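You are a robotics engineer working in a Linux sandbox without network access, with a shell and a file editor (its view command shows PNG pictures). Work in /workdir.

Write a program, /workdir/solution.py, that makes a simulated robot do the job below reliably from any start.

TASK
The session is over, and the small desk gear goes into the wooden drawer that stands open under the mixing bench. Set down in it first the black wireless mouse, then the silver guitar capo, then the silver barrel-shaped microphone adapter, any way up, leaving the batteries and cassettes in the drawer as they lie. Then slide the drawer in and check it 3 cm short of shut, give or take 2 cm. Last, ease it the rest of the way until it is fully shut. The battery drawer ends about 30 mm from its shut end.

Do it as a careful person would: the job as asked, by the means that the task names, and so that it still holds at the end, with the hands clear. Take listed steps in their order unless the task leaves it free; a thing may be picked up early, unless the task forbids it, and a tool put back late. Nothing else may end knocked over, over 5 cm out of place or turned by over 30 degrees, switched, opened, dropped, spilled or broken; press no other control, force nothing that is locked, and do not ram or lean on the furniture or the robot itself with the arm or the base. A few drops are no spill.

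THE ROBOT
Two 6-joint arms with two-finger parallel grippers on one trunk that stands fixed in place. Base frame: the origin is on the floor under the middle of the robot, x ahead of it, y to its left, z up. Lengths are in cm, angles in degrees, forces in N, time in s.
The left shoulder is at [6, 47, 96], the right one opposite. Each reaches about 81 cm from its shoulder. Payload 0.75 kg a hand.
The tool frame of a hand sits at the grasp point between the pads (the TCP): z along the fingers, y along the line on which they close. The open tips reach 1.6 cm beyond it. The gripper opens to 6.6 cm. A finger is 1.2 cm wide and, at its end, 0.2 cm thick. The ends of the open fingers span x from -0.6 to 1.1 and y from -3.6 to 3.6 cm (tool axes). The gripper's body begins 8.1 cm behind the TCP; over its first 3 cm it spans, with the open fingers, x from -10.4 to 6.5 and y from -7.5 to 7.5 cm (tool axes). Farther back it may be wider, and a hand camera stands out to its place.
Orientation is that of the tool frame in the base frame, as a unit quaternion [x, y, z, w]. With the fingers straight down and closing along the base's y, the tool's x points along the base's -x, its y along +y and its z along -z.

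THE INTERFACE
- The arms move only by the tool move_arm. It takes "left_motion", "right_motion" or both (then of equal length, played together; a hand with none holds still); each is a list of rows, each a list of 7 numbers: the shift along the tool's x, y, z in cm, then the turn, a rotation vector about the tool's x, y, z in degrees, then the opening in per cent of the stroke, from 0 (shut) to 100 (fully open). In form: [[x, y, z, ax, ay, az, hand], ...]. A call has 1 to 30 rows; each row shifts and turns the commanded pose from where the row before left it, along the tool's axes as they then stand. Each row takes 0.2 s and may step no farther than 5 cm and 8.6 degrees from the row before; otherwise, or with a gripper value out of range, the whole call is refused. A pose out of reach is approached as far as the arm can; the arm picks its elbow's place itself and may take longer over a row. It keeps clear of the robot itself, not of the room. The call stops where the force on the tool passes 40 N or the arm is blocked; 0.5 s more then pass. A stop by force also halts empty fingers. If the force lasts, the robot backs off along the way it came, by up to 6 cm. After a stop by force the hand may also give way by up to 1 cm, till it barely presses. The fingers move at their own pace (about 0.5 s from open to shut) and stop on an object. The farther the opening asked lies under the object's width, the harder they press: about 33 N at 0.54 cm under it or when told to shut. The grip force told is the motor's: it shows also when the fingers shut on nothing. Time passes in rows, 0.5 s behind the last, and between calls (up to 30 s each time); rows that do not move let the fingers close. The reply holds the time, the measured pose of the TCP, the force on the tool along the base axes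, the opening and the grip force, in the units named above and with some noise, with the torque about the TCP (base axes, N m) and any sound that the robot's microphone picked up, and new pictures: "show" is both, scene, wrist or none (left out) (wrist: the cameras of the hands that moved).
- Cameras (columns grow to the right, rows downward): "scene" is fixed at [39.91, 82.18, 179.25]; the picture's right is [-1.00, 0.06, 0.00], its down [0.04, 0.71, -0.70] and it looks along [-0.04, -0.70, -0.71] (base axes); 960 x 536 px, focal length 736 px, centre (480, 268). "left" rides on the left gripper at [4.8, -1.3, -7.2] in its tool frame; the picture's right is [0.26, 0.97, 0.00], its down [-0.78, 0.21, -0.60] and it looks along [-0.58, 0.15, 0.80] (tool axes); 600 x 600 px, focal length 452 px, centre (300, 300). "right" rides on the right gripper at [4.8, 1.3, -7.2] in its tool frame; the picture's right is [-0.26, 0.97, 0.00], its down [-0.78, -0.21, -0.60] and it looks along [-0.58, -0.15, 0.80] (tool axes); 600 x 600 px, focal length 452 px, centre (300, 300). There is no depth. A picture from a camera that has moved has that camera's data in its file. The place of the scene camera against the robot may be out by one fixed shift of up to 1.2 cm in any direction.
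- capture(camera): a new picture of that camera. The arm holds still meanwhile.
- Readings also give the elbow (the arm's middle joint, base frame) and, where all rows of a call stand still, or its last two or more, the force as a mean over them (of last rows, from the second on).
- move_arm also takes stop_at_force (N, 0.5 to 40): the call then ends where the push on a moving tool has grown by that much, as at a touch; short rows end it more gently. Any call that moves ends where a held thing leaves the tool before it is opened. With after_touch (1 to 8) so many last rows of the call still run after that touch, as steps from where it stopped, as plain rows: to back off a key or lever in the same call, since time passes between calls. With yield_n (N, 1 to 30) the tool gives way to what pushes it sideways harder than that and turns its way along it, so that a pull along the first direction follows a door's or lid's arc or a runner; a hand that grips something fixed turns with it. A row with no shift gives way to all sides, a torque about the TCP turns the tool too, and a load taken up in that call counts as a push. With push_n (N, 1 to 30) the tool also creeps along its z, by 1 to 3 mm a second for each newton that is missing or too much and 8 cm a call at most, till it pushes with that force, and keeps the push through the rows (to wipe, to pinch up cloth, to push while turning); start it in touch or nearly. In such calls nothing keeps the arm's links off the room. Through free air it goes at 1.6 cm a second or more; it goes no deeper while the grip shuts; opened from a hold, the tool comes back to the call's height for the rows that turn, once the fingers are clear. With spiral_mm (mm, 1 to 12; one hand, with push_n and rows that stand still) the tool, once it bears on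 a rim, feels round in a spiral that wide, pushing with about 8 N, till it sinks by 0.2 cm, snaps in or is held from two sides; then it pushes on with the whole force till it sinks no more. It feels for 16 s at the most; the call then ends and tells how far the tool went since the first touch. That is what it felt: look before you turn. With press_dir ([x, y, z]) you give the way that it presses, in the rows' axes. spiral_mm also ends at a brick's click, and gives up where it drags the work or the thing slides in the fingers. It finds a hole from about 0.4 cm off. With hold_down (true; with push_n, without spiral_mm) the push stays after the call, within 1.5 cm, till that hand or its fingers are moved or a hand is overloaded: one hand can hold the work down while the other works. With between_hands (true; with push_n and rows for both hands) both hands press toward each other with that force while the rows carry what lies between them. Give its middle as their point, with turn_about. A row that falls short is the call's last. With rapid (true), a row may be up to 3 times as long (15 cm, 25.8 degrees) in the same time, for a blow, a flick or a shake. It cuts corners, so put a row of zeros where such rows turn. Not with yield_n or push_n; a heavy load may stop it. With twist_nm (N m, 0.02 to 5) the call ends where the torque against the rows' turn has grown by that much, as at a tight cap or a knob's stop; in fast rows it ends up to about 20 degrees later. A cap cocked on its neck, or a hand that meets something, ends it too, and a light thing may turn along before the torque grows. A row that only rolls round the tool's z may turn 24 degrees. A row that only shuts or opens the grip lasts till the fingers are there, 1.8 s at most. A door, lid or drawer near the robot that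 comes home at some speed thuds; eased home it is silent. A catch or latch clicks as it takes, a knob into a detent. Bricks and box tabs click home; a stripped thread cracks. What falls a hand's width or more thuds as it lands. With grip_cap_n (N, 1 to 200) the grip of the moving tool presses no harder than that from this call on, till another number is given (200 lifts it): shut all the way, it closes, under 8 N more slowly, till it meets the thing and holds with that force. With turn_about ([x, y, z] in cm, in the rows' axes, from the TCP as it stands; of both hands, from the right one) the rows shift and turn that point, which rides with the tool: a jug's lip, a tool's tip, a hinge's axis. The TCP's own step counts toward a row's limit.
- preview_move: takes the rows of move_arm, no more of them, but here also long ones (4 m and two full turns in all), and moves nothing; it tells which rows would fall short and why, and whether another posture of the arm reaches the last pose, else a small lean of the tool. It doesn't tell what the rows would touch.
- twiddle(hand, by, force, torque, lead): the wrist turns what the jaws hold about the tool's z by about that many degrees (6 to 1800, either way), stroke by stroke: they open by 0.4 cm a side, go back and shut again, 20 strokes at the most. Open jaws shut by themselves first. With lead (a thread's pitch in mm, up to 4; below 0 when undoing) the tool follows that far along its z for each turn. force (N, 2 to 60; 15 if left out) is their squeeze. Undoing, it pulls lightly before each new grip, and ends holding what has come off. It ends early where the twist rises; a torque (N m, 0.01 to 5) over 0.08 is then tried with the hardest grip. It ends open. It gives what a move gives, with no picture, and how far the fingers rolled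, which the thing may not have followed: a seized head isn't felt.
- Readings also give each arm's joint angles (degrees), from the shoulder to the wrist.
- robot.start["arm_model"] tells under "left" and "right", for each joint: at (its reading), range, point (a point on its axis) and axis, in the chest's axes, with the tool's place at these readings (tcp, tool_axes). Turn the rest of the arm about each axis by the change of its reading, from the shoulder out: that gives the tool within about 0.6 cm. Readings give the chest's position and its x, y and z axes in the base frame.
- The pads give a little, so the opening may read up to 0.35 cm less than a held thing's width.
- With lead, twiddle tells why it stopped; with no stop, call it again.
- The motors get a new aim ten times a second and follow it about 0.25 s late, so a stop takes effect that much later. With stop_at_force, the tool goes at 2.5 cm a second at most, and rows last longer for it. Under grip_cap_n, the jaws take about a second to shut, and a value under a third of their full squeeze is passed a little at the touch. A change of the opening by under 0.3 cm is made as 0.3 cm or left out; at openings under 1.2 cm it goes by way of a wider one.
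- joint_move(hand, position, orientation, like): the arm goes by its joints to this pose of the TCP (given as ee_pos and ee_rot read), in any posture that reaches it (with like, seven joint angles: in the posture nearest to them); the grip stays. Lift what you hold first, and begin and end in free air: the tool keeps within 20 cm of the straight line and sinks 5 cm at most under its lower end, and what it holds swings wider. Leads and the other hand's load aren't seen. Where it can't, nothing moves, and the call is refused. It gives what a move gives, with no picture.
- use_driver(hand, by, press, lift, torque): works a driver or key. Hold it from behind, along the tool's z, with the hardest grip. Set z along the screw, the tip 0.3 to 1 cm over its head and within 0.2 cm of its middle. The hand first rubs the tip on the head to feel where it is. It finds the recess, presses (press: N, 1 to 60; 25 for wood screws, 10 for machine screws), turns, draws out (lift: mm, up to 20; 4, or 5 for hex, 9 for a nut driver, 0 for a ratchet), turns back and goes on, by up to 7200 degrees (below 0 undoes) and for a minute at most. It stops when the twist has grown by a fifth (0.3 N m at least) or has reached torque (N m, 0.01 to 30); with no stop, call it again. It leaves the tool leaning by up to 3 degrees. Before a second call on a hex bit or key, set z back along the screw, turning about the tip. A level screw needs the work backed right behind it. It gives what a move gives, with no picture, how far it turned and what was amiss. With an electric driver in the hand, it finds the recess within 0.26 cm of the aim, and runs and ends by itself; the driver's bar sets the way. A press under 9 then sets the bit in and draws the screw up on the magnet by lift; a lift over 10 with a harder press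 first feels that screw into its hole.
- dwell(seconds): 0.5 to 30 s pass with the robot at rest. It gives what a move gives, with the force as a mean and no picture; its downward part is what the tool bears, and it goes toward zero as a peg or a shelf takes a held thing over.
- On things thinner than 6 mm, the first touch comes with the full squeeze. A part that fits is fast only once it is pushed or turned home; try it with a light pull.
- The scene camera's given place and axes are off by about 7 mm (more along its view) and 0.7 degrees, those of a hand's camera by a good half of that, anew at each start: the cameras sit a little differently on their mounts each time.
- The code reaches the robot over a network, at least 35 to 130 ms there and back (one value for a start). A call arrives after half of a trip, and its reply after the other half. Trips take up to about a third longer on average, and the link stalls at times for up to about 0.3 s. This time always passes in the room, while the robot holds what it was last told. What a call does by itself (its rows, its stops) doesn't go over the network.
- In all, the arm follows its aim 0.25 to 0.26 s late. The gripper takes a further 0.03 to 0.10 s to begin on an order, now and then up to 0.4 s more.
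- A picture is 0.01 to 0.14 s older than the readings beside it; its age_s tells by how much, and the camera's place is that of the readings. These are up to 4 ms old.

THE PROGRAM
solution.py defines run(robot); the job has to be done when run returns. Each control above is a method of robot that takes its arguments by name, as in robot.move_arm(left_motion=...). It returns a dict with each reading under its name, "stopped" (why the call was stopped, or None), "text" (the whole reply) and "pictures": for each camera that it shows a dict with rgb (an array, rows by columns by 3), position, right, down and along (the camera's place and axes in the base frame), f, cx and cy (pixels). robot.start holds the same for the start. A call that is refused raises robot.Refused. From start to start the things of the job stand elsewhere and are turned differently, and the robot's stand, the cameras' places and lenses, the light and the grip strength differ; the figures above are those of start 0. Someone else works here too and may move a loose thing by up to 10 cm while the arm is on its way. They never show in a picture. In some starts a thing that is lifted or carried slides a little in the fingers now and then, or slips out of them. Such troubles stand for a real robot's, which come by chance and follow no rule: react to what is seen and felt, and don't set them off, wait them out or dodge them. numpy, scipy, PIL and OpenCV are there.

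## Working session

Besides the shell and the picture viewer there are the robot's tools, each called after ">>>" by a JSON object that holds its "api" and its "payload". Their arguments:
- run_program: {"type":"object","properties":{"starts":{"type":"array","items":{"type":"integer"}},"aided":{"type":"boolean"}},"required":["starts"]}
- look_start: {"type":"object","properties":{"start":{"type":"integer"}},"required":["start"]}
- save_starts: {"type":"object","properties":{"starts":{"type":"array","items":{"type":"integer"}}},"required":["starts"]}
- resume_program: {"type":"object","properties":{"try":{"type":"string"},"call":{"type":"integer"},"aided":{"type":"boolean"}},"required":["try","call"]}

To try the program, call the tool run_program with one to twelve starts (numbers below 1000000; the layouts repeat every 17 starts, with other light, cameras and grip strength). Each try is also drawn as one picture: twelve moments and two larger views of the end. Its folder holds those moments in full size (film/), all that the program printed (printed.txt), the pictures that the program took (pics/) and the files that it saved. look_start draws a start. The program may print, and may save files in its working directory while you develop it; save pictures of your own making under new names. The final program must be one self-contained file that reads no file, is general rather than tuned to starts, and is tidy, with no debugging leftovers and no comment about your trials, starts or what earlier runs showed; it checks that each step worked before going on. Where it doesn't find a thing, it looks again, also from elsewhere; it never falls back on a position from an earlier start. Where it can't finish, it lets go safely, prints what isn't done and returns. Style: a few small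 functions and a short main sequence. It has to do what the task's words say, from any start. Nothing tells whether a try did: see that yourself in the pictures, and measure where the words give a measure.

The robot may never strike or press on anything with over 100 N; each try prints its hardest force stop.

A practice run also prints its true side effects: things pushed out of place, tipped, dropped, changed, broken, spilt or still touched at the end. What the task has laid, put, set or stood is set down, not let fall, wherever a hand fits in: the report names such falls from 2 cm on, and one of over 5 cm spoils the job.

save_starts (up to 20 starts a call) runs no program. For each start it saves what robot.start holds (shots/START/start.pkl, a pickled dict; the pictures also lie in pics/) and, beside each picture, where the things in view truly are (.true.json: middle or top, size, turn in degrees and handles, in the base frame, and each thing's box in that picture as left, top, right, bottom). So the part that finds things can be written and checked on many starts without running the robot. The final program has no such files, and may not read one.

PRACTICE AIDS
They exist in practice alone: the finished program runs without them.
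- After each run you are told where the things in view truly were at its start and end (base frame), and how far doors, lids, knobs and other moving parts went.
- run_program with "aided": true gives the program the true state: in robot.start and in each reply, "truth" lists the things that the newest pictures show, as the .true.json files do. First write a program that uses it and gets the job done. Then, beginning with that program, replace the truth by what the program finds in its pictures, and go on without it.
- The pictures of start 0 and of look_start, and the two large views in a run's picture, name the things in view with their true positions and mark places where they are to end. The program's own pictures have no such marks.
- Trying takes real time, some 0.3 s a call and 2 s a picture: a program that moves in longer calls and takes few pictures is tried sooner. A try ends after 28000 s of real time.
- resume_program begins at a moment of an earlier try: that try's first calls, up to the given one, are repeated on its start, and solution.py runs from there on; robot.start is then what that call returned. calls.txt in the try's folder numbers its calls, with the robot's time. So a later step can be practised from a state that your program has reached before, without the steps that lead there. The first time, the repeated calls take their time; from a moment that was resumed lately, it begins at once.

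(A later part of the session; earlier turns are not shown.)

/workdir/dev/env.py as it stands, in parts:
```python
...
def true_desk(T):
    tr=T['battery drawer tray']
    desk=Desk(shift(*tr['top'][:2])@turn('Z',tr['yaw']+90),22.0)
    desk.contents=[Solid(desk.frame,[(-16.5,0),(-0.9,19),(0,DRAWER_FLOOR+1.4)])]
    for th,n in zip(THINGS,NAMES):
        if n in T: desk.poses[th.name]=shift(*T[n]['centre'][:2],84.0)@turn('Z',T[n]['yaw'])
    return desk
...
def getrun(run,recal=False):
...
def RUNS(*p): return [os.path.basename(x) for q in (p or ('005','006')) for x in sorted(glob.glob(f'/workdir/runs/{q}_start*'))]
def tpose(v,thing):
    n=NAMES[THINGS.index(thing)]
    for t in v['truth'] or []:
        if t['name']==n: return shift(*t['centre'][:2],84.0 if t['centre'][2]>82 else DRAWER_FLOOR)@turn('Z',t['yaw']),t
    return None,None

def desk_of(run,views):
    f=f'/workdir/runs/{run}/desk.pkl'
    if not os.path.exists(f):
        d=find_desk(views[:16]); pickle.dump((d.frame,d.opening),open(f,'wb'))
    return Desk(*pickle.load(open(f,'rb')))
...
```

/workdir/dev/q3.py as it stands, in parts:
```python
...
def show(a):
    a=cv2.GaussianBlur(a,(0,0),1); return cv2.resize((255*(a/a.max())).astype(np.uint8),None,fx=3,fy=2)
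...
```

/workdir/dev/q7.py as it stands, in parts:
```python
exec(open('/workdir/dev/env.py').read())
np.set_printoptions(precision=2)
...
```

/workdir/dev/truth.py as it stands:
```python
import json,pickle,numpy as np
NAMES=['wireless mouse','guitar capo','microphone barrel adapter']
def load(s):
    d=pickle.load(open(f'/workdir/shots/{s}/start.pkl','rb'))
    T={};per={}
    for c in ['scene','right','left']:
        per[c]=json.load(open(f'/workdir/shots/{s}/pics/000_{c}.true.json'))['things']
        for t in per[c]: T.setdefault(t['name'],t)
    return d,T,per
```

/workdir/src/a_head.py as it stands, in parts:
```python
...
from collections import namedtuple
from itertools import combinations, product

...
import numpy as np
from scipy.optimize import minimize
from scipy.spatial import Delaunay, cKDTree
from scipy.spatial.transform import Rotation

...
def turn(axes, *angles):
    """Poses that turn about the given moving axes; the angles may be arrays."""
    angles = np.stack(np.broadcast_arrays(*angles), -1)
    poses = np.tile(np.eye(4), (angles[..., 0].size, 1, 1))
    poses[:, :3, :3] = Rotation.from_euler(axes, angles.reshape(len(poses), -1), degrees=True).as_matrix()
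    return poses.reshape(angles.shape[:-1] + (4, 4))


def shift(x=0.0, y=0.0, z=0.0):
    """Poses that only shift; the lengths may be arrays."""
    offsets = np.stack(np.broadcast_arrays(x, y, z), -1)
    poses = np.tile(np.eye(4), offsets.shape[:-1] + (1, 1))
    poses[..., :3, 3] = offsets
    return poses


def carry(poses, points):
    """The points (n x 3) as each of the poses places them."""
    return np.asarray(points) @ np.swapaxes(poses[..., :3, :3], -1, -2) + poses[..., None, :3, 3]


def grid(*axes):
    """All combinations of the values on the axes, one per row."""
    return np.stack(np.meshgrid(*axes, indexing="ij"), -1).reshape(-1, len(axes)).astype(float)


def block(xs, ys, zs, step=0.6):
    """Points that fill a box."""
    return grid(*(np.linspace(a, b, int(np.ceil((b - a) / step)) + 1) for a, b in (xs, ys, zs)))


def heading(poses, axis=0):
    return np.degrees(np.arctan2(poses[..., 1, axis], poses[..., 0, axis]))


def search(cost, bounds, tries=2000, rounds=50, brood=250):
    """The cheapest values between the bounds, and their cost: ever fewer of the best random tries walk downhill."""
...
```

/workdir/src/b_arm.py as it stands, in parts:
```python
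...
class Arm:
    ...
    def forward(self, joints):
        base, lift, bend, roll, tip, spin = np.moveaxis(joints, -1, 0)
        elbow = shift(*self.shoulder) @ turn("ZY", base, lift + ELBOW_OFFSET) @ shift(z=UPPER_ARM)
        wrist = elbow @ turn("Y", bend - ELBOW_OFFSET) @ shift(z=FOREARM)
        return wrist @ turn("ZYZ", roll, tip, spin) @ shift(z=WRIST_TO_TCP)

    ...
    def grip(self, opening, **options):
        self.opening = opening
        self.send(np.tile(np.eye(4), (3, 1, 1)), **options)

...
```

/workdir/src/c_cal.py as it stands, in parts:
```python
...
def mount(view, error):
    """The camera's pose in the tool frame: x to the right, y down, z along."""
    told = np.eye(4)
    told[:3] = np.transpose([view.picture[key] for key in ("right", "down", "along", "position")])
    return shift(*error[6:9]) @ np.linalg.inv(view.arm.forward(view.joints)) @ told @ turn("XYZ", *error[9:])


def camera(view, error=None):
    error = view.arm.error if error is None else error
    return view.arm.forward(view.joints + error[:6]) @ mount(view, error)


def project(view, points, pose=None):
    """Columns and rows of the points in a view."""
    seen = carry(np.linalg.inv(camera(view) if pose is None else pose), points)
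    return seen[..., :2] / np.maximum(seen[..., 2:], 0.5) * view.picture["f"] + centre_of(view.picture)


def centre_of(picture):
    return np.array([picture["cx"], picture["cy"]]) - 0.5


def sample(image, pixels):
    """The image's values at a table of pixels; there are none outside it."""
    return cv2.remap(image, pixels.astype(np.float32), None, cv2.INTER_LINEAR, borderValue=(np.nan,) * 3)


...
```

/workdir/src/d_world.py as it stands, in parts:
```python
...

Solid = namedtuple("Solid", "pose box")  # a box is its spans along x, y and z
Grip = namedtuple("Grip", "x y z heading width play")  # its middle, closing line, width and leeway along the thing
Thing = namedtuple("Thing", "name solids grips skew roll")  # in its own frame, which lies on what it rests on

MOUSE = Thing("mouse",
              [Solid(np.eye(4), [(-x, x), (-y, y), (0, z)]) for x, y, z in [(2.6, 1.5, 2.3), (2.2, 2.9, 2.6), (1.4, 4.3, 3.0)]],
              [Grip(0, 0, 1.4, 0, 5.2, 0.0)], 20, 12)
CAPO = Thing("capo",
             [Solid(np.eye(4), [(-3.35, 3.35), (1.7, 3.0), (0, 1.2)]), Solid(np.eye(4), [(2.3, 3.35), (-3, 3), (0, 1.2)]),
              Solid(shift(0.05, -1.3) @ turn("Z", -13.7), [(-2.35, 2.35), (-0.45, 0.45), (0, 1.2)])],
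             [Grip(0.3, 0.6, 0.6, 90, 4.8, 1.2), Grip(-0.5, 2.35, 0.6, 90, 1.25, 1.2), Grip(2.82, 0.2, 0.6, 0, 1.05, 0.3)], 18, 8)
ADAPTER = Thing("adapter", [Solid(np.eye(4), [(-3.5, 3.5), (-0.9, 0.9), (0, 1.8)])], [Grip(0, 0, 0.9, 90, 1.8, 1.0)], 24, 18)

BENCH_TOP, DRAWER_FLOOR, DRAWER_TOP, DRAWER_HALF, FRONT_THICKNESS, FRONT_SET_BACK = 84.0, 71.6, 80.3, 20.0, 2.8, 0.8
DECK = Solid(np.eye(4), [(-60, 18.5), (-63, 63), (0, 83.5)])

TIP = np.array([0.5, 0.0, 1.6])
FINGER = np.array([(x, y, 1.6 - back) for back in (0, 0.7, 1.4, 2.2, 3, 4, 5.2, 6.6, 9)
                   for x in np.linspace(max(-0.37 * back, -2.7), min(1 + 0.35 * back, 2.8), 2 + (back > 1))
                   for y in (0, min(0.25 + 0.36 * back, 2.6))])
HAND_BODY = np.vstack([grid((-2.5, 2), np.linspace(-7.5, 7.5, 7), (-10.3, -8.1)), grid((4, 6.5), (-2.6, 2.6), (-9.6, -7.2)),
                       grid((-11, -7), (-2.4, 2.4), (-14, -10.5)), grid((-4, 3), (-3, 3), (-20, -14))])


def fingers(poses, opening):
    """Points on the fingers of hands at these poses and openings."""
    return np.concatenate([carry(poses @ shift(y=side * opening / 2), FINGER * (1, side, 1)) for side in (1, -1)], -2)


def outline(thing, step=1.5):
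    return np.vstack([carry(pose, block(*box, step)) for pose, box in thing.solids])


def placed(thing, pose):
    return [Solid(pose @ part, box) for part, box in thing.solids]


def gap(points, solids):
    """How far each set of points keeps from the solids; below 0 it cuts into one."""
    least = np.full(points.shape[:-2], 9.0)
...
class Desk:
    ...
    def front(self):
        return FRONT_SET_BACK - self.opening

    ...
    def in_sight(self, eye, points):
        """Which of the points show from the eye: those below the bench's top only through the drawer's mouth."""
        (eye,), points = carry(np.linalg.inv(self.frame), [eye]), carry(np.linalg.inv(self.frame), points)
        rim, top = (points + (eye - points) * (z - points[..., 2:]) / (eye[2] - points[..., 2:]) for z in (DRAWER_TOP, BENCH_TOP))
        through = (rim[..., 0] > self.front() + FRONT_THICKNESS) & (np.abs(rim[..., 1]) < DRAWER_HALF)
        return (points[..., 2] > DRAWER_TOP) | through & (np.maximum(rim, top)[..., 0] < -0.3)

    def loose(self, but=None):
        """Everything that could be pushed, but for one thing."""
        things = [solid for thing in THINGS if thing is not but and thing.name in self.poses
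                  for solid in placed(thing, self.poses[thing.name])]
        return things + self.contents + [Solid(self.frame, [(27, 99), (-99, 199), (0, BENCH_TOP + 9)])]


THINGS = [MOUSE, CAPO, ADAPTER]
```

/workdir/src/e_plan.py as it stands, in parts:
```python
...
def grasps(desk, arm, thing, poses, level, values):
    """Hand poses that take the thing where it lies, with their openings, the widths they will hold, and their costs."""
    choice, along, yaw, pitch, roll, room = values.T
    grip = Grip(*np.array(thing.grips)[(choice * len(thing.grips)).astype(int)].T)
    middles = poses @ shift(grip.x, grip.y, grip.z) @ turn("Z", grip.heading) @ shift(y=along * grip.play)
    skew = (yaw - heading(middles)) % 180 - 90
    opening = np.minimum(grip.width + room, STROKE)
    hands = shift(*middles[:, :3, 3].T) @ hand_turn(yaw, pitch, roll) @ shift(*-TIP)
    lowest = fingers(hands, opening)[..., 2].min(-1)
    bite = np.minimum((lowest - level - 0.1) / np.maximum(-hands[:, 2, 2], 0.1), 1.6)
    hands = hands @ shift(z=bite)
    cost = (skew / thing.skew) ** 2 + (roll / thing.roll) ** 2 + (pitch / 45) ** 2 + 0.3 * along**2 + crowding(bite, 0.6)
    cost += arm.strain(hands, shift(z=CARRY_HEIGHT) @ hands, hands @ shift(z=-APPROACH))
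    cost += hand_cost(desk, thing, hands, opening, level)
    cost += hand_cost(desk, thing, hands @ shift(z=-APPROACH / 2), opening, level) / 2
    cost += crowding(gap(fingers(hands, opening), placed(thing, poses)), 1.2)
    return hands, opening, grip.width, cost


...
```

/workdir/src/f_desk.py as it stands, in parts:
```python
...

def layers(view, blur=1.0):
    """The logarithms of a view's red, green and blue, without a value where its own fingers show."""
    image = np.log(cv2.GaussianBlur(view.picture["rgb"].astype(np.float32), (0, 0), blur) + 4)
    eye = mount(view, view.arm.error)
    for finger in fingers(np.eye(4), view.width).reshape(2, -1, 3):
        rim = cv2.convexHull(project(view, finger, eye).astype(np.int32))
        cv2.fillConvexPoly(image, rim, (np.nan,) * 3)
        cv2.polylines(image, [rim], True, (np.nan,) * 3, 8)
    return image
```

View /workdir/dev/m1.png

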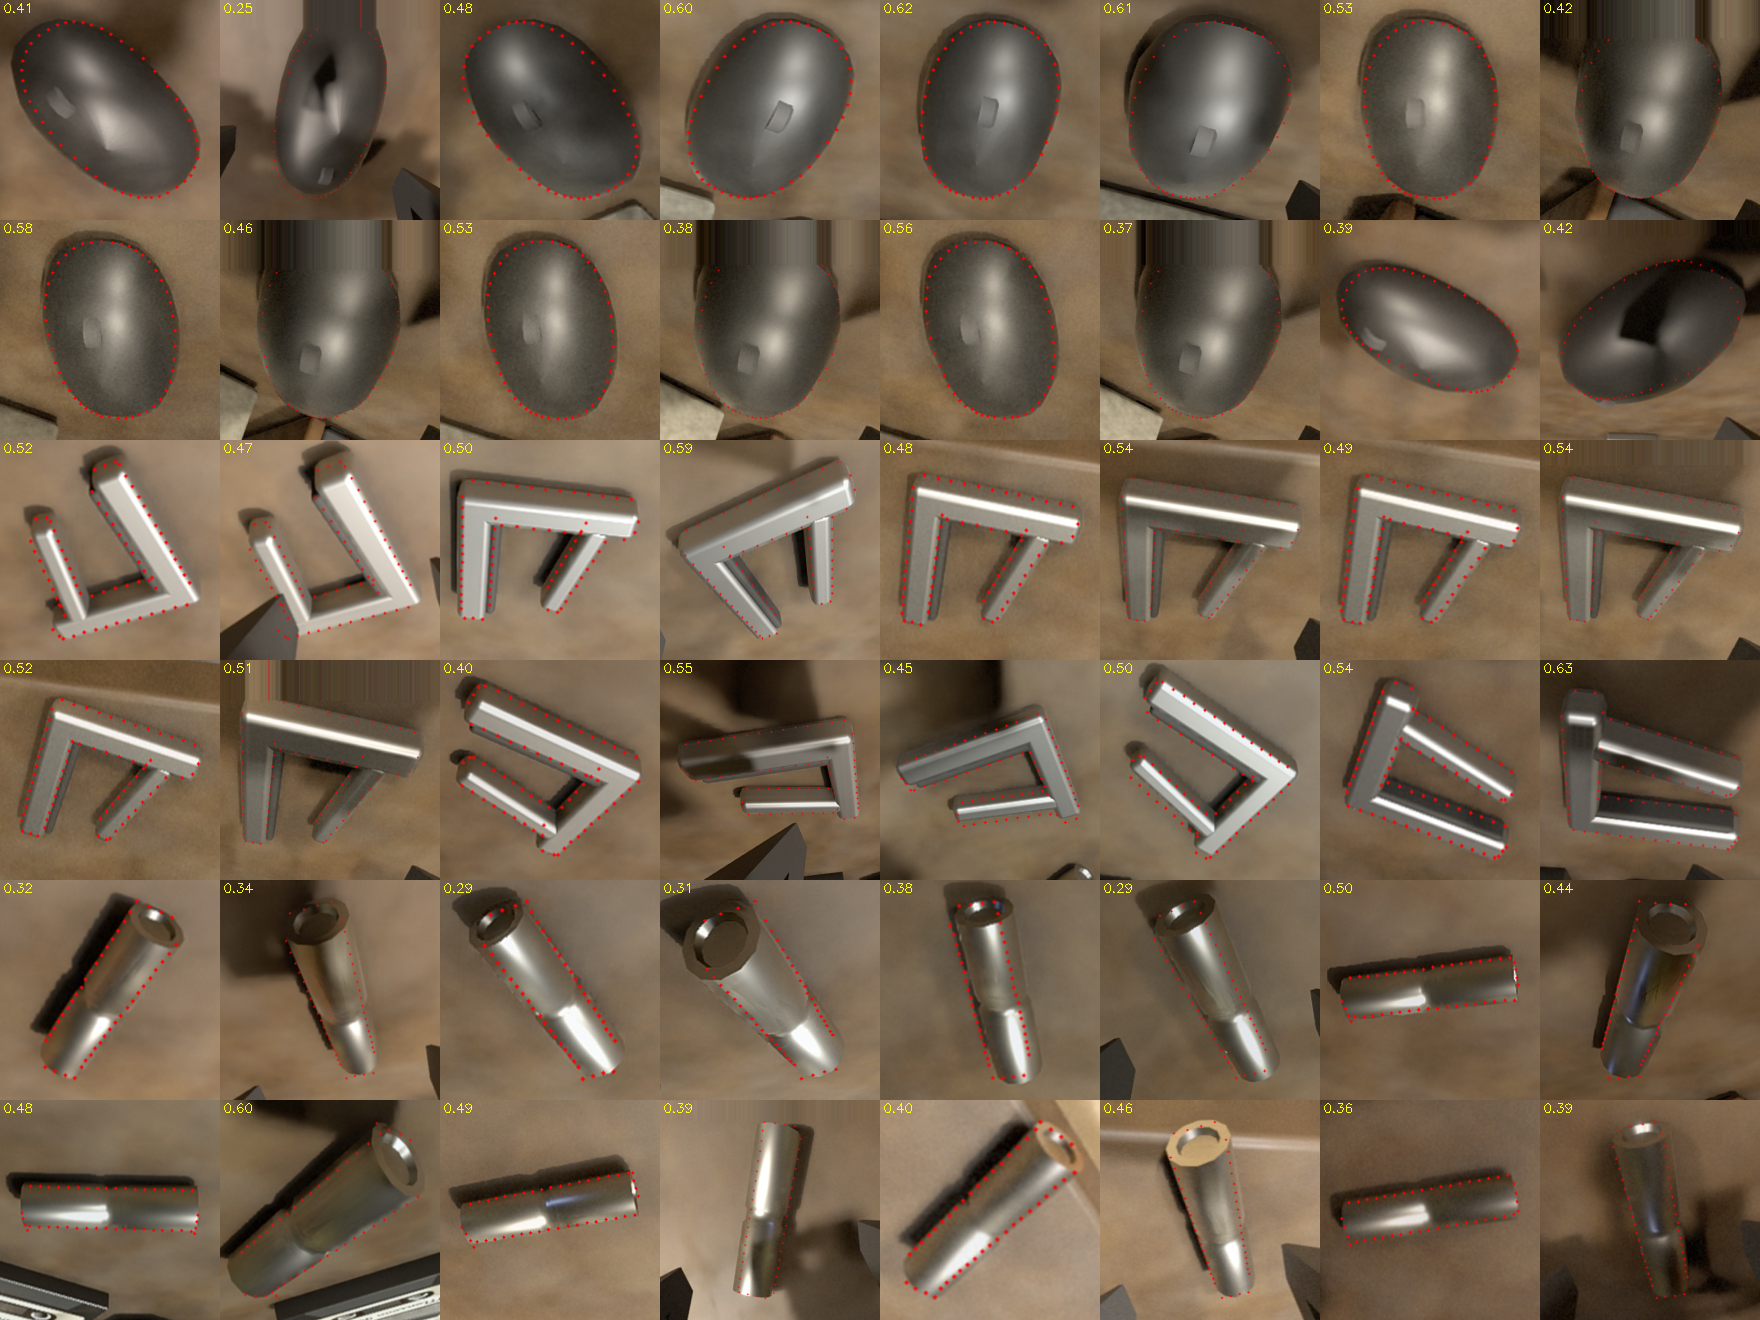

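```bash
cd /workdir && python - <<'E'
s=open('src/d_world.py').read()
old=s[s.index('Solid = namedtuple'):s.index('BENCH_TOP, DRAWER_FLOOR')]
new='''Solid = namedtuple("Solid", "pose box")  # a box is its spans along x, y and z
Grip = namedtuple("Grip", "x y heading width play")  # its middle, closing line, width and leeway along the thing
Thing = namedtuple("Thing", "name height rim solids grips skew roll yields")  # in a frame on what it rests on


def rim_of(corners):
    """Points round a top view: x, y, the outward normal and how far in the side is rounded there."""
    rows = []
    for (x, y, rounding), following in zip(corners, np.roll(corners, -1, 0)):
        edge = following[:2] - (x, y)
        count = int(np.hypot(*edge) / 0.7) + 1
        rows += [(*(x, y) + edge * (i + 0.5) / count, *edge[::-1] * (1, -1) / np.hypot(*edge), rounding) for i in range(count)]
    return np.array(rows)


def oval(half_x, half_y):
    angles = np.linspace(0, 2 * np.pi, 40, endpoint=False)
    x, y = (half * np.sign(wave) * np.abs(wave) ** 0.88 for half, wave in ((half_x, np.cos(angles)), (half_y, np.sin(angles))))
    return np.c_[x, y, 0.8 * np.hypot(x, y)]


def slab(xs, ys, height, pose=np.eye(4)):
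    return Solid(pose, [xs, ys, (0, height)])


MOUSE = Thing("mouse", 3.0, rim_of(oval(2.75, 4.6)),
              [slab((-x, x), (-y, y), z) for x, y, z in [(2.75, 1.5, 2.3), (2.3, 3.0, 2.6), (1.4, 4.5, 3.0)]],
              [Grip(0, 0, 0, 5.5, 0.0)], 20, 12, 0.25)
CAPO = Thing("capo", 1.2,
             rim_of([(x, y, 0.26) for x, y in [(3.35, -3), (3.35, 2.95), (-3.3, 2.95), (-3.3, 1.7), (2.25, 1.7), (2.25, -1.35),
                                              (-2.1, -0.3), (-2.3, -1.1), (2.25, -2.2), (2.25, -3)]]),
             [slab((-3.35, 3.35), (1.7, 3), 1.2), slab((2.3, 3.35), (-3, 3), 1.2),
              slab((-2.35, 2.35), (-0.45, 0.45), 1.2, shift(0.05, -1.3) @ turn("Z", -13.7))],
             [Grip(0.3, 0.6, 90, 4.8, 1.2), Grip(-0.5, 2.35, 90, 1.25, 1.2), Grip(2.82, 0.2, 0, 1.05, 0.3)], 18, 8, 1.0)
ADAPTER = Thing("adapter", 1.8, rim_of([(-3.5, -0.88, 0.88), (3.5, -0.88, 0.15), (3.5, 0.88, 0.88), (-3.5, 0.88, 0.15)]),
                [slab((-3.5, 3.5), (-0.9, 0.9), 1.8)], [Grip(0, 0, 90, 1.8, 1.0)], 24, 18, 1.0)
THINGS = [MOUSE, CAPO, ADAPTER]

'''
s=s.replace(old,new).replace("\n\nTHINGS = [MOUSE, CAPO, ADAPTER]\n","\n",1) if False else s.replace(old,new)
s=s[:s.rindex("\n\nTHINGS = [MOUSE, CAPO, ADAPTER]")]
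open('src/d_world.py','w').write(s)
s=open('src/e_plan.py').read()
s=s.replace("shift(grip.x, grip.y, grip.z)","shift(grip.x, grip.y, thing.height / 2)")
open('src/e_plan.py','w').write(s)
s=open('src/f_desk.py').read()
s=s[:s.index('def layers(')].rstrip()+'\n'
open('src/f_desk.py','w').write(s)
E
cat > src/g_things.py <<'E'


# ---------------------------------------------------------------- seeing the things

CELL, REACH = 0.2, 0.2  # of maps; and how far to both sides of an outline its edge is measured


def cues(view, blur):
    """Redness, greenness and brightness, all as logarithms; there are none where the view's own fingers show."""
    red, green, blue = cv2.split(np.log(cv2.GaussianBlur(view.picture["rgb"].astype(np.float32), (0, 0), blur) + 4))
    image = cv2.merge([red - blue, 2 * green - red - blue, green])
    for finger in fingers(np.eye(4), view.width).reshape(2, -1, 3):
        hull = cv2.convexHull(project(view, finger, mount(view, view.arm.error)).astype(np.int32))
        cv2.fillConvexPoly(image, hull, (np.nan,) * 3)
    return image


def edge_map(desk, views, area, height):
    """Places on a level area of the bench frame, and how sharply each cue changes there in most views."""
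    xs, ys = (np.arange(low, high, CELL) for low, high in area)
    places = grid(xs, ys, [height]).reshape(len(xs), len(ys), 3)
    points, maps = carry(desk.frame, places), []
    for view in views:
        plan = sample(cues(view, 1.0), project(view, points))
        plan[~desk.in_sight(camera(view)[:3, 3], points)] = np.nan
        maps.append(np.ptp(sliding_window_view(np.pad(plan, [(1, 1), (1, 1), (0, 0)], "edge"), (3, 3), (0, 1)), axis=(3, 4)))
    return places, np.ma.median(np.ma.masked_invalid(maps), axis=0).filled(0)


def find_contents(desk, views):
    """Boxes round what lies in the open part of the drawer."""
    area = [(desk.front() + FRONT_THICKNESS + 1.5, -1), (1 - DRAWER_HALF, DRAWER_HALF - 1)]
    places, edges = edge_map(desk, views, area, DRAWER_FLOOR + 0.7)
    coloured = np.hypot(edges[..., 0], edges[..., 1]) > 0.45
    groups, count = label(binary_dilation(coloured, iterations=int(2.5 / CELL)))
    members = [places[coloured & (groups == number + 1)] for number in range(count)]
    return [slab(*np.c_[part.min(0), part.max(0)][:2], DRAWER_FLOOR + 1.5, desk.frame)
            for part in members if len(part) * CELL**2 > 2]


def silhouette(thing, eyes):
    """Points on the thing's outline as each eye sees it, and their normals, in the thing's frame."""
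    outward, rounding, rise = np.insert(thing.rim[:, 2:4], 2, 0, axis=1), thing.rim[:, 4:], thing.height / 2
    middles = np.insert(thing.rim[:, :2], 2, rise, axis=1) - rounding * outward
    sight = eyes[:, None] - middles
    out, up = sight[..., 2:], -(sight * outward).sum(-1, keepdims=True)
    points = middles + (rounding**2 * out * outward + rise**2 * up * (0, 0, 1)) / np.hypot(rounding * out, rise * up)
    return points, (out * outward + up * (0, 0, 1)) / np.hypot(out, up)


def match(desk, thing, views, guess, radius, spin):
    """The pose near the guess at which the thing's outline best runs along edges with wood outside, and how well."""
    middle = carry(guess, [(0, 0, thing.height / 2)])
    shown = [view for view in views if desk.in_sight(camera(view)[:3, 3], middle)[0]
             and (np.abs(project(view, middle) - centre_of(view.picture)) < 1.1 * centre_of(view.picture)).all()]
    sights = []
    for view in sorted(shown, key=lambda view: np.linalg.norm(camera(view)[:3, 3] - middle))[:5]:
        scale = view.picture["f"] / np.linalg.norm(camera(view)[:3, 3] - middle)
        sights.append((view, camera(view), cues(view, 0.4 * REACH * scale)))
    if not sights:
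        return guess, 0.0

    def poses(values):
        return shift(*values.T[:3]) @ guess @ turn("Z", values[:, 3])

    def fits(values):
        back, parts = np.linalg.inv(poses(values)), []
        for view, eye, image in sights:
            points, normals = silhouette(thing, (back @ eye)[:, :3, 3])
            outer, inner = (sample(image, project(view, points + side * normals, back @ eye)) for side in (REACH, -REACH))
            parts.append(np.tanh((outer - inner)[..., 0] / 0.2) / 2 + np.tanh(np.abs(outer - inner)[..., 2] / 0.3) / 2)
        return np.hstack(parts)

    bounds = [(-radius, radius), (-radius, radius), (-0.6, 0.6), (-spin, spin)]
    values = search(lambda values: -np.nansum(fits(values) - 0.2, 1), bounds, int(600 * radius), 25, 120)[0]
    best = fits(values[None])
    return poses(values[None])[0], np.nansum(best) / max(np.isfinite(best).sum(), 0.6 * len(thing.rim))


def busy_places(desk, views, area, level):
    """Poses at the few places of an area with the most edges round them."""
    places, edges = edge_map(desk, views, area, level + 1)
    busy = cv2.GaussianBlur(np.tanh(edges[..., 0] / 0.25) ** 2 + np.tanh(edges[..., 2] / 0.35) ** 2, (0, 0), 2 / CELL,
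                            borderType=cv2.BORDER_CONSTANT)
    peaks = (busy == maximum_filter(busy, int(4 / CELL))) & (busy > 0.08)
    print(np.sort(busy[peaks])[::-1].round(2).tolist())
    return desk.frame @ shift(*places[peaks][np.argsort(-busy[peaks])[:6], :2].T, level)
E
python - <<'E'
s=open('/workdir/src/a_head.py').read()
s=s.replace("from scipy.optimize import minimize\nfrom scipy.spatial import Delaunay, cKDTree\n","from numpy.lib.stride_tricks import sliding_window_view\nfrom scipy.ndimage import binary_dilation, label, maximum_filter\n").replace("combinations, product","combinations")
open('/workdir/src/a_head.py','w').write(s)
E
cat > dev/q8.py <<'E'
exec(open('/workdir/dev/env.py').read())
np.set_printoptions(precision=2)
rows=[]
for run in RUNS()[int(sys.argv[1])::2]:
    arms,views,V,B=getrun(run); d=desk_of(run,views); vs=views[:16]; t=time.time()
    print(run,[np.array(b[:2]).ravel() for p,b in find_contents(d,vs)])
    T=true_desk(load(int(run.split('start')[1])%17)[1])
    area=[(1.2,25),(-33,42)]
    for g in busy_places(d,vs,area,BENCH_TOP):
        near=min(THINGS,key=lambda th:np.linalg.norm((T.poses[th.name]-g)[:2,3])); dist=np.linalg.norm((T.poses[near.name]-g)[:2,3]); out=[]
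        for th in THINGS:
            p,s=match(d,th,vs,g,3.5,180); e=T.poses[th.name]
            out.append('%.2f'%s+(' (%4.1f %4.1f %4.1f %3.0f)'%(*(p-e)[:3,3],(heading(p)-heading(e)+(180 if th is CAPO else 90))%(360 if th is CAPO else 180)-(180 if th is CAPO else 90)) if np.linalg.norm((p-e)[:2,3])<3 else ' '*21))
        print('   %-8s %4.1f'%(near.name,dist),*out)
    print('  %.1fs'%(time.time()-t))
    pl,e=edge_map(d,vs,area,85); rows.append(np.hstack([np.clip(e[...,0]*500,0,255),np.clip(e[...,2]*400,0,255)])[::-1].astype(np.uint8))
cv2.imwrite(f'dev/m{sys.argv[1]}_.png',np.vstack(rows))
E
export OMP_NUM_THREADS=1; python dev/q8.py 0 > dev/o1.txt & python dev/q8.py 1 > dev/o2.txt; wait; cat dev/o[12].txt;  python -c "
import cv2,numpy as np
cv2.imwrite('dev/m1.png',np.hstack([cv2.imread(f'dev/m{n}_.png') for n in(0,1)]))"
```

```text
005_start0 [array([-16.5,  -1.1,  -0.8,  18.8])]
[0.7099999785423279, 0.5899999737739563, 0.5199999809265137, 0.10000000149011612]
   capo      0.7 0.42                      0.66 ( 0.2  0.3  0.0   0) 0.59                     
   mouse     1.8 0.78 ( 0.0  0.0 -0.3  -0) 0.42                      0.53                     
   adapter   1.2 0.35                      0.32                      0.51 (-0.1  0.2  0.0  -3)
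   adapter  16.5 0.27                      0.28                      0.29                     
  4.5s
006_start1 [array([-16.47,  -1.07,  -1.2 ,  18.8 ])]
[0.6600000262260437, 0.6399999856948853, 0.6399999856948853, 0.12999999523162842]
   adapter   0.2 0.35                      0.37                      0.60 ( 0.9  0.0 -0.3   3)
   capo      0.9 0.45                      0.69 ( 0.4  0.0 -0.1  -1) 0.58                     
   mouse     3.1 0.76 (-0.1 -0.0 -0.6  -2) 0.44                      0.57                     
   adapter  13.3 0.33                      0.27                      0.33                     
  4.4s
006_start15 [array([-16.36,  -1.16,  -1.  ,  18.8 ])]
[0.6299999952316284, 0.5799999833106995, 0.5400000214576721, 0.10999999940395355, 0.07999999821186066]
   capo      1.8 0.49                      0.71 (-0.9 -0.6  0.5  -0) 0.57                     
   adapter   1.7 0.40                      0.38                      0.74 ( 0.3 -0.7 -0.6  -2)
   mouse     2.9 0.76 (-0.7 -0.5 -0.3  -0) 0.39                      0.48                     
   adapter  24.0 0.29                      0.28                      0.31                     
   adapter  29.1 0.25                      0.37                      0.26                     
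  4.9s
006_start3 [array([-16.54,  -1.14,  -0.4 ,  18.8 ])]
[0.6299999952316284, 0.6100000143051147, 0.5600000023841858, 0.11999999731779099, 0.09000000357627869]
   capo      1.0 0.40                      0.68 ( 0.1  0.9  0.1   2) 0.55                     
   mouse     3.1 0.74 (-0.7  0.9 -0.4  -1) 0.38                      0.50                     
   adapter   1.4 0.38                      0.37                      0.63 (-0.2  0.6  0.1  -1)
   capo     18.7 0.33                      0.24                      0.27                     
   capo     22.7 0.24                      0.34                      0.28                     
  4.8s
006_start7 [array([-16.23,  -1.03,  -1.  ,  18.8 ])]
[0.6800000071525574, 0.550000011920929, 0.44999998807907104, 0.10000000149011612, 0.07999999821186066]
   capo      0.8 0.39                      0.66 ( 0.4  0.3 -0.2  -1) 0.55                     
   adapter   0.8 0.42                      0.43                      0.67 ( 0.1  0.3  0.0  -2)
   mouse     1.6 0.77 ( 0.3 -0.2 -0.6   2) 0.40                      0.49                     
   adapter  20.9 0.31                      0.27                      0.30                     
   adapter  18.9 0.25                      0.36                      0.32                     
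  4.7s
005_start5 [array([-16.8,  -1.2,  -1.2,  18.8])]
[0.7699999809265137, 0.5899999737739563, 0.5799999833106995, 0.10999999940395355]
   capo      0.8 0.39                      0.66 ( 0.4  0.4  0.6   1) 0.58                     
   adapter   1.6 0.50                      0.41                      0.67 ( 1.3  0.5  0.5   7)
   mouse     2.4 0.72 (-0.1  0.4  0.2   1) 0.37                      0.48                     
   adapter  11.7 0.31                      0.20                      0.27                     
  4.6s
006_start12 [array([-16.83,  -1.03,  -1.  ,  18.8 ])]
[0.5899999737739563, 0.5799999833106995, 0.5199999809265137, 0.11999999731779099, 0.10000000149011612]
   capo      0.9 0.47                      0.67 (-0.1 -0.2 -0.0  -1) 0.57                     
   adapter   0.7 0.32                      0.41                      0.71 (-0.1 -0.1  0.1  -1)
   mouse     1.9 0.77 ( 0.3 -0.2 -0.4  -0) 0.44                      0.51                     
   adapter  15.1 0.31                      0.32                      0.32                     
   adapter  19.2 0.28                      0.37                      0.29                     
  5.1s
006_start2 [array([-16.56,  -1.16,  -0.8 ,  18.8 ])]
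[0.7900000214576721, 0.7799999713897705, 0.6100000143051147, 0.11999999731779099]
   capo      0.9 0.48                      0.77 (-0.2  0.0 -0.1   1) 0.56                     
   adapter   0.7 0.35                      0.41                      0.71 (-0.2  0.1  0.2  -0)
   mouse     2.9 0.73 (-0.4  0.0 -0.4  -1) 0.42                      0.53                     
   adapter  11.5 0.32                      0.26                      0.31                     
  4.2s
006_start4 [array([-16.49,  -1.09,  -1.6 ,  18.8 ])]
[0.7200000286102295, 0.6899999976158142, 0.6299999952316284, 0.15000000596046448, 0.11999999731779099]
   capo      1.1 0.54                      0.66 (-0.2 -0.0  0.6  -0) 0.60                     
   adapter   0.7 0.37                      0.45                      0.69 (-0.0  0.1  0.6  -2)
   mouse     2.4 0.76 ( 0.1 -0.2  0.1   0) 0.41                      0.50                     
   adapter  13.7 0.27                      0.20                      0.27                     
   adapter  12.9 0.28                      0.38                      0.27                     
  4.8s
006_start9 [array([-16.74,  -1.14,  -1.  ,  18.8 ])]
[0.6200000047683716, 0.5299999713897705, 0.4699999988079071]
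   mouse     1.7 0.76 (-0.8 -0.0 -0.5  -2) 0.40                      0.51                     
   capo      2.1 0.45                      0.62 (-0.6  0.5  0.3   0) 0.51                     
   adapter   0.4 0.31                      0.34                      0.58 (-0.2  0.5 -0.4   0)
  3.6s
```

View /workdir/dev/m1.png

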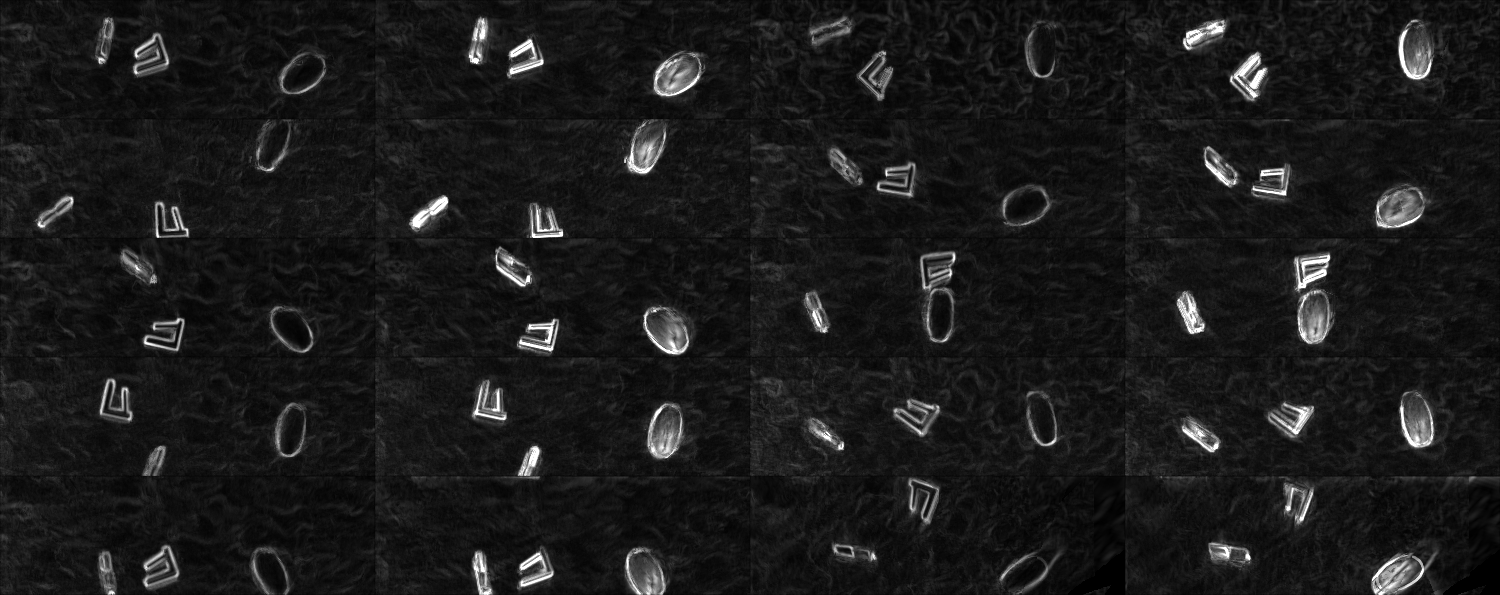

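```bash
cd /workdir && python - <<'E'
s=open('src/d_world.py').read()
s=s.replace('''def outline(thing, step=1.5):
    return np.vstack([carry(pose, block(*box, step)) for pose, box in thing.solids])
''','''def outline(thing, margin=0.0):
    return np.vstack([carry(pose, block(*np.add(box, (-margin, margin)), 1.5)) for pose, box in thing.solids])
''')
s=s.replace('''        """Everything that could be pushed, but for one thing."""
        things = [solid for thing in THINGS if thing is not but and thing.name in self.poses
                  for solid in placed(thing, self.poses[thing.name])]
''','''        """Everything that could be pushed, but for one thing."""
        things = [solid for thing, pose in self.others(but) for solid in placed(thing, pose)]
''')
s=s.replace('''    def loose(self, but=None):''','''    def others(self, but):
        return [(thing, self.poses[thing.name]) for thing in THINGS if thing is not but and thing.name in self.poses]

    def loose(self, but=None):''')
open('src/d_world.py','w').write(s)
s=open('src/g_things.py').read()
old=s[s.index('def cues('):s.index('def edge_map')]
s=s.replace(old,'''def cues(view, blur, others=()):
    """Redness, greenness and brightness, all as logarithms; there are none where the fingers or other things show."""
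    red, green, blue = cv2.split(np.log(cv2.GaussianBlur(view.picture["rgb"].astype(np.float32), (0, 0), blur) + 4))
    image = cv2.merge([red - blue, 2 * green - red - blue, green])
    covers = list(project(view, fingers(np.eye(4), view.width).reshape(2, -1, 3), mount(view, view.arm.error)))
    for points in (carry(pose, outline(thing, 0.4)) for thing, pose in others):
        if carry(np.linalg.inv(camera(view)), points)[:, 2].min() > 1:
            covers.append(project(view, points))
    for pixels in covers:
        cv2.fillConvexPoly(image, cv2.convexHull(pixels.astype(np.int32)), (np.nan,) * 3)
    return image


''')
s=s.replace("def edge_map(desk, views, area, height):","def edge_map(desk, views, area, height, others=()):").replace("sample(cues(view, 1.0), project","sample(cues(view, 1.0, others), project")
s=s.replace("cues(view, 0.4 * REACH * scale)","cues(view, 0.4 * REACH * scale, desk.others(thing))")
s=s.replace("def busy_places(desk, views, area, level):","def busy_places(desk, thing, views, area, level):").replace("edge_map(desk, views, area, level + 1)","edge_map(desk, views, area, level + 1, desk.others(thing))")
s=s.replace("    print(np.sort(busy[peaks])[::-1].round(2).tolist())\n","")
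open('src/g_things.py','w').write(s)
E
cat > dev/q9.py <<'E'
exec(open('/workdir/dev/env.py').read())
np.set_printoptions(precision=2)
rng=np.random.default_rng(1)
def yerr(th,p,e): return (heading(p)-heading(e)+(180 if th is CAPO else 90))%(360 if th is CAPO else 180)-(180 if th is CAPO else 90)
for run in RUNS()[int(sys.argv[1])::2]:
    arms,views,V,B=getrun(run); d=desk_of(run,views); seen=set()
    for th in THINGS:
      for i,(v,w) in enumerate(zip(views,V)):
        if w['tag']=='look hover '+th.name and V[i+1]['tag']=='look down '+th.name and (th.name,v.arm.side) not in seen:
            seen.add((th.name,v.arm.side))
            e,t=tpose(w,th)
            if e is None: continue
            g=shift(*rng.normal(0,.4,2))@e@turn('Z',rng.normal(0,3)); H=np.linalg.inv(views[i+1].arm.forward(views[i+1].joints+v.arm.error[:6])); out=[]
            ref,s0=match(d,th,views[i-2:i+2],e,1.5,8)
            for vs in ([v],[views[i+1]],[v,views[i+1]]):
                p,s=match(d,th,vs,g,1.8,15); dd=(p-ref)[:3,3]; out.append('%.2f (lat %5.2f tot %4.2f z %5.2f %3.0f)'%(s,(H[:3,:3]@dd)[1],np.hypot(*dd[:2]),dd[2],yerr(th,p,e)))
            neg=[]
            for a in (0,90,180,270):
                g=turn('Z',a)[:3,0]*rng.uniform(3,6); p,s=match(d,th,[v],shift(*g)@e,1.8,15); neg.append(s)
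            print('%-10s %-8s %.2f'%(run[4:],th.name,s0),*out,np.array(neg))
        if w['tag']=='look after '+th.name:
            e,t=tpose(w,th)
            if e is None or e[2,3]>80: continue
            p,s=match(d,th,[v],e,3,40); neg=[match(d,th,[v],d.frame@shift(u,vv,DRAWER_FLOOR),3,40)[1] for u,vv in((-9,8),(-5,-14),(-14,-6))]
            print('    after %-8s %.2f'%(th.name,s),(p-e)[:3,3],round(yerr(th,p,e)),'at',(np.linalg.inv(d.frame)@e)[:2,3],np.array(neg))
E
export OMP_NUM_THREADS=1; python dev/q9.py 0 > dev/o1.txt & python dev/q9.py 1 > dev/o2.txt; wait; cat dev/o[12].txt | grep -v after | sort -k2,2 -s;  cat dev/o[12].txt | grep after | sort -k2,2 -s
```

```text
start0     adapter  0.51 0.54 (lat  0.37 tot 1.06 z -0.16  -9) 0.66 (lat  0.12 tot 1.12 z  0.24   4) 0.58 (lat  0.43 tot 1.03 z -0.16  -8) [0.53 0.2  0.49 0.37]
start1     adapter  0.63 0.64 (lat  0.08 tot 0.91 z -0.48   6) 0.70 (lat  0.01 tot 1.17 z -0.48   4) 0.65 (lat  0.02 tot 1.08 z -0.48   4) [0.64 0.3  0.12 0.4 ]
start3     adapter  0.55 0.62 (lat  0.32 tot 2.04 z -0.77   2) 0.67 (lat  0.13 tot 2.47 z -0.81   2) 0.60 (lat  0.16 tot 2.37 z -0.81   3) [0.49 0.29 0.42 0.4 ]
start7     adapter  0.70 0.79 (lat -0.06 tot 0.39 z -0.36  -1) 0.70 (lat  0.01 tot 0.23 z -0.17   0) 0.74 (lat -0.00 tot 0.27 z -0.20  -0) [0.64 0.26 0.59 0.31]
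start5     adapter  0.56 0.56 (lat  0.02 tot 0.15 z -0.06   8) 0.59 (lat  0.26 tot 1.32 z -0.21   4) 0.56 (lat  0.13 tot 1.09 z -0.27   6) [0.51 0.57 0.28 0.36]
start2     adapter  0.62 0.60 (lat -0.07 tot 0.20 z -0.53   2) 0.62 (lat -0.23 tot 0.37 z -0.63  -5) 0.59 (lat -0.06 tot 0.25 z -0.63   1) [0.   0.1  0.33 0.43]
start4     adapter  0.52 0.58 (lat -0.73 tot 1.11 z -0.21  -1) 0.66 (lat  0.16 tot 0.62 z  0.96  12) 0.59 (lat  0.27 tot 0.53 z  0.99  13) [0.46 0.51 0.31 0.51]
start9     adapter  0.56 0.53 (lat -0.16 tot 1.48 z  0.18   2) 0.60 (lat -0.02 tot 1.25 z -0.08   1) 0.55 (lat -0.05 tot 1.30 z -0.00   1) [0.51 0.6  0.   0.  ]
start0     capo     0.73 0.82 (lat -0.20 tot 0.66 z -0.45   2) 0.83 (lat -0.26 tot 1.06 z -0.41  -3) 0.77 (lat -0.19 tot 0.60 z -0.30  -1) [0.38 0.32 0.41 0.31]
start1     capo     0.77 0.79 (lat  0.11 tot 0.11 z -0.09   1) 0.71 (lat  0.05 tot 0.05 z -0.13   1) 0.74 (lat  0.06 tot 0.09 z -0.06   2) [0.41 0.33 0.45 0.4 ]
start3     capo     0.74 0.74 (lat -0.06 tot 0.95 z -0.51   1) 0.77 (lat  0.08 tot 1.19 z -0.55   3) 0.74 (lat -0.12 tot 1.11 z -0.50   1) [0.54 0.42 0.61 0.4 ]
start7     capo     0.69 0.76 (lat -0.06 tot 0.63 z -0.30  -3) 0.70 (lat -0.26 tot 1.37 z -0.37  -4) 0.69 (lat -0.17 tot 0.85 z -0.32   1) [0.42 0.61 0.52 0.33]
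start5     capo     0.75 0.81 (lat -0.03 tot 0.60 z -0.29   2) 0.77 (lat  0.00 tot 0.00 z  0.00   1) 0.78 (lat  0.00 tot 0.03 z -0.06   1) [0.37 0.35 0.32 0.28]
start2     capo     0.79 0.90 (lat  0.09 tot 0.24 z -0.17  -0) 0.70 (lat  0.09 tot 0.10 z -0.01   1) 0.81 (lat  0.07 tot 0.11 z -0.05  -1) [0.44 0.51 0.59 0.39]
start4     capo     0.78 0.87 (lat -0.06 tot 0.14 z -0.13  -0) 0.81 (lat -0.14 tot 0.57 z -0.44   0) 0.84 (lat -0.09 tot 0.21 z -0.18  -0) [0.48 0.39 0.41 0.46]
start9     capo     0.73 0.82 (lat  0.12 tot 0.59 z -0.43   2) 0.80 (lat  0.19 tot 0.88 z -0.43   3) 0.80 (lat  0.14 tot 0.56 z -0.43   3) [0.45 0.55 0.61 0.38]
start0     mouse    0.74 0.78 (lat -0.03 tot 0.02 z -0.09  -0) 0.79 (lat  0.04 tot 0.04 z  0.11  -2) 0.76 (lat -0.01 tot 0.01 z -0.06  -1) [0.39 0.46 0.32 0.28]
start1     mouse    0.64 0.63 (lat -0.05 tot 0.05 z  0.09  -3) 0.62 (lat  0.15 tot 1.23 z -0.17 -10) 0.60 (lat  0.08 tot 0.70 z -0.09  -4) [0.35 0.38 0.5  0.41]
start3     mouse    0.65 0.74 (lat  0.11 tot 0.45 z  0.00   3) 0.81 (lat -0.29 tot 0.36 z  0.27  -0) 0.74 (lat -0.26 tot 0.26 z  0.33   1) [0.26 0.58 0.   0.34]
start7     mouse    0.69 0.73 (lat  0.02 tot 0.02 z  0.00   1) 0.68 (lat  0.20 tot 0.34 z  0.00  -3) 0.68 (lat -0.02 tot 0.12 z  0.00  -2) [0.42 0.6  0.5  0.3 ]
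start7     mouse    0.66 0.75 (lat  0.06 tot 0.12 z -0.00   6) 0.93 (lat  0.19 tot 1.77 z  0.55   5) 0.73 (lat  0.59 tot 1.73 z  0.51   8) [0.62 0.4  0.56 0.47]
start5     mouse    0.68 0.68 (lat -0.05 tot 0.15 z  0.18   5) 0.71 (lat -0.26 tot 0.72 z  0.48  11) 0.67 (lat -0.03 tot 0.36 z  0.39   2) [0.51 0.38 0.49 0.32]
start2     mouse    0.69 0.66 (lat -0.00 tot 0.13 z -0.04   2) 0.71 (lat -0.01 tot 0.13 z -0.02   2) 0.69 (lat -0.00 tot 0.14 z -0.04   2) [0.57 0.22 0.59 0.32]
start4     mouse    0.68 0.66 (lat  0.08 tot 0.98 z  0.04   4) 0.61 (lat -0.38 tot 1.94 z -0.68  -0) 0.63 (lat  0.01 tot 0.57 z  0.15   2) [0.59 0.38 0.47 0.33]
start4     mouse    0.69 0.76 (lat  0.09 tot 0.89 z -0.58   2) 0.65 (lat  0.04 tot 0.92 z -0.30  -3) 0.70 (lat  0.09 tot 0.81 z -0.37  -2) [0.56 0.32 0.53 0.47]
start9     mouse    0.58 0.64 (lat  0.55 tot 0.85 z  0.67  -4) 0.60 (lat -0.27 tot 0.88 z  0.38  -4) 0.56 (lat  0.91 tot 0.91 z  0.00 -10) [0.37 0.45 0.52 0.46]
start15    adapter  0.58 0.75 (lat -0.17 tot 0.64 z -0.29  -0) 0.67 (lat -0.55 tot 1.98 z -0.01   5) 0.59 (lat -0.02 tot 1.40 z -0.86   0) [0.59 0.27 0.52 0.75]
start12    adapter  0.65 0.68 (lat -0.72 tot 1.69 z -0.12   1) 0.72 (lat -0.99 tot 2.12 z  0.10  -0) 0.65 (lat -0.62 tot 1.23 z  0.20  -1) [0.43 0.43 0.49 0.36]
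start15    capo     0.76 0.81 (lat -0.16 tot 0.47 z -0.37   0) 0.77 (lat -0.27 tot 0.53 z -0.30  -1) 0.77 (lat -0.26 tot 0.65 z -0.52  -1) [0.42 0.58 0.44 0.39]
start12    capo     0.67 0.79 (lat -0.13 tot 0.44 z -0.25  -0) 0.68 (lat  0.06 tot 0.69 z  0.23  -2) 0.69 (lat -0.09 tot 0.30 z -0.12   0) [0.72 0.34 0.51 0.62]
start15    mouse    0.65 0.81 (lat  0.20 tot 0.90 z  0.60  -6) 0.74 (lat  0.42 tot 0.47 z -0.20  -8) 0.75 (lat  0.23 tot 0.82 z  0.55  -5) [0.39 0.32 0.65 0.32]
start15    mouse    0.64 0.66 (lat -0.04 tot 0.11 z  0.11   1) 0.70 (lat  0.17 tot 0.53 z  0.52   5) 0.63 (lat  0.09 tot 0.34 z -0.09   1) [0.54 0.34 0.67 0.33]
start12    mouse    0.67 0.90 (lat -0.18 tot 1.59 z  0.60  12) 0.69 (lat -0.21 tot 0.78 z  0.36  18) 0.71 (lat -0.18 tot 1.20 z  0.49  15) [0.48 0.62 0.38 0.64]
start12    mouse    0.70 0.77 (lat -0.01 tot 0.37 z  0.13  -9) 0.78 (lat  0.19 tot 1.48 z  0.86  -7) 0.66 (lat -0.04 tot 0.19 z  0.05  -9) [0.39 0.33 0.42 0.5 ]
    after adapter  0.71 [-0.11 -0.37  0.6 ] 0 at [-4.13 -5.04] [0.46 0.71 0.51]
    after adapter  0.62 [ 0.38 -0.5   0.58] 0 at [ -8.87 -14.42] [0.29 0.56 0.36]
    after adapter  0.60 [-0.76 -0.51  0.15] 1 at [-10.76 -16.1 ] [0.   0.44 0.52]
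    after adapter  0.63 [-0.18 -1.8   0.46] 5 at [ -6.78 -18.33] [0.   0.39 0.36]
    after adapter  0.56 [-0.23  0.28  0.2 ] 1 at [-14.75 -15.66] [0.17 0.46 0.28]
    after adapter  0.65 [0.37 0.08 0.17] -2 at [-16.86  -7.59] [0.44 0.52 0.32]
    after adapter  0.54 [-0.27 -0.46  0.6 ] 1 at [ -3.52 -12.55] [0.26 0.52 0.29]
    after adapter  0.62 [-0.28 -0.54  0.6 ] 1 at [-13.26 -15.47] [0.42 0.61 0.4 ]
    after adapter  0.74 [-0.12  0.5  -0.36] 9 at [-16.39  -6.59] [0.45 0.48 0.4 ]
    after adapter  0.53 [-0.3   0.16 -0.33] 2 at [ -8.29 -14.92] [0.  0.4 0. ]
    after capo     0.86 [ 0.41  0.2  -0.42] -1 at [ -6.79 -15.15] [0.   0.86 0.36]
    after capo     0.86 [ 0.29 -0.14 -0.18] 0 at [-6.95 -6.62] [0.   0.35 0.4 ]
    after capo     0.90 [-0.83 -0.36 -0.6 ] -1 at [-9.59 -7.38] [0.49 0.37 0.48]
    after capo     0.90 [ 0.04  0.5  -0.59] 1 at [-14.92 -13.42] [0.42 0.26 0.37]
    after capo     0.88 [ 0.53  0.42 -0.6 ] 0 at [-8.16 -6.45] [0.3  0.37 0.36]
    after capo     0.88 [ 0.88  0.34 -0.6 ] 0 at [ -9.22 -15.45] [0.2  0.44 0.28]
    after capo     0.80 [ 0.3   0.06 -0.2 ] -1 at [ -9.4  -17.08] [0.   0.43 0.34]
    after capo     0.86 [ 0.23 -0.41 -0.59] 1 at [ -5.76 -13.9 ] [0.   0.49 0.  ]
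    after capo     0.93 [ 0.49  0.44 -0.6 ] -1 at [-12.05 -12.75] [0.35 0.28 0.38]
    after mouse    0.59 [-0.04 -0.07 -0.43] 2 at [-12.63  -6.88] [0.47 0.23 0.46]
    after mouse    0.63 [-1.05 -0.2  -0.6 ] -2 at [ -2.62 -11.68] [0.   0.63 0.28]
    after mouse    0.66 [-0.13  0.93 -0.6 ] -2 at [-8.24 -7.91] [0.   0.33 0.35]
    after mouse    0.49 [ 0.16 -0.53 -0.13] -9 at [ -5.85 -14.75] [0.12 0.5  0.33]
    after mouse    0.69 [ 0.45 -0.02 -0.56] 1 at [-7.56 -8.36] [0.   0.36 0.32]
    after mouse    0.59 [-0.09 -0.2  -0.58] -5 at [-9.55 -6.58] [0.32 0.27 0.36]
    after mouse    0.60 [-0.48 -0.15 -0.59] 2 at [-8.53 -6.59] [0.54 0.24 0.33]
    after mouse    0.60 [ 0.47  0.55 -0.6 ] 0 at [-7.18 -8.32] [0.32 0.39 0.3 ]
    after mouse    0.68 [-0.62  0.36 -0.6 ] 1 at [-10.43  -6.91] [0.   0.36 0.51]
```

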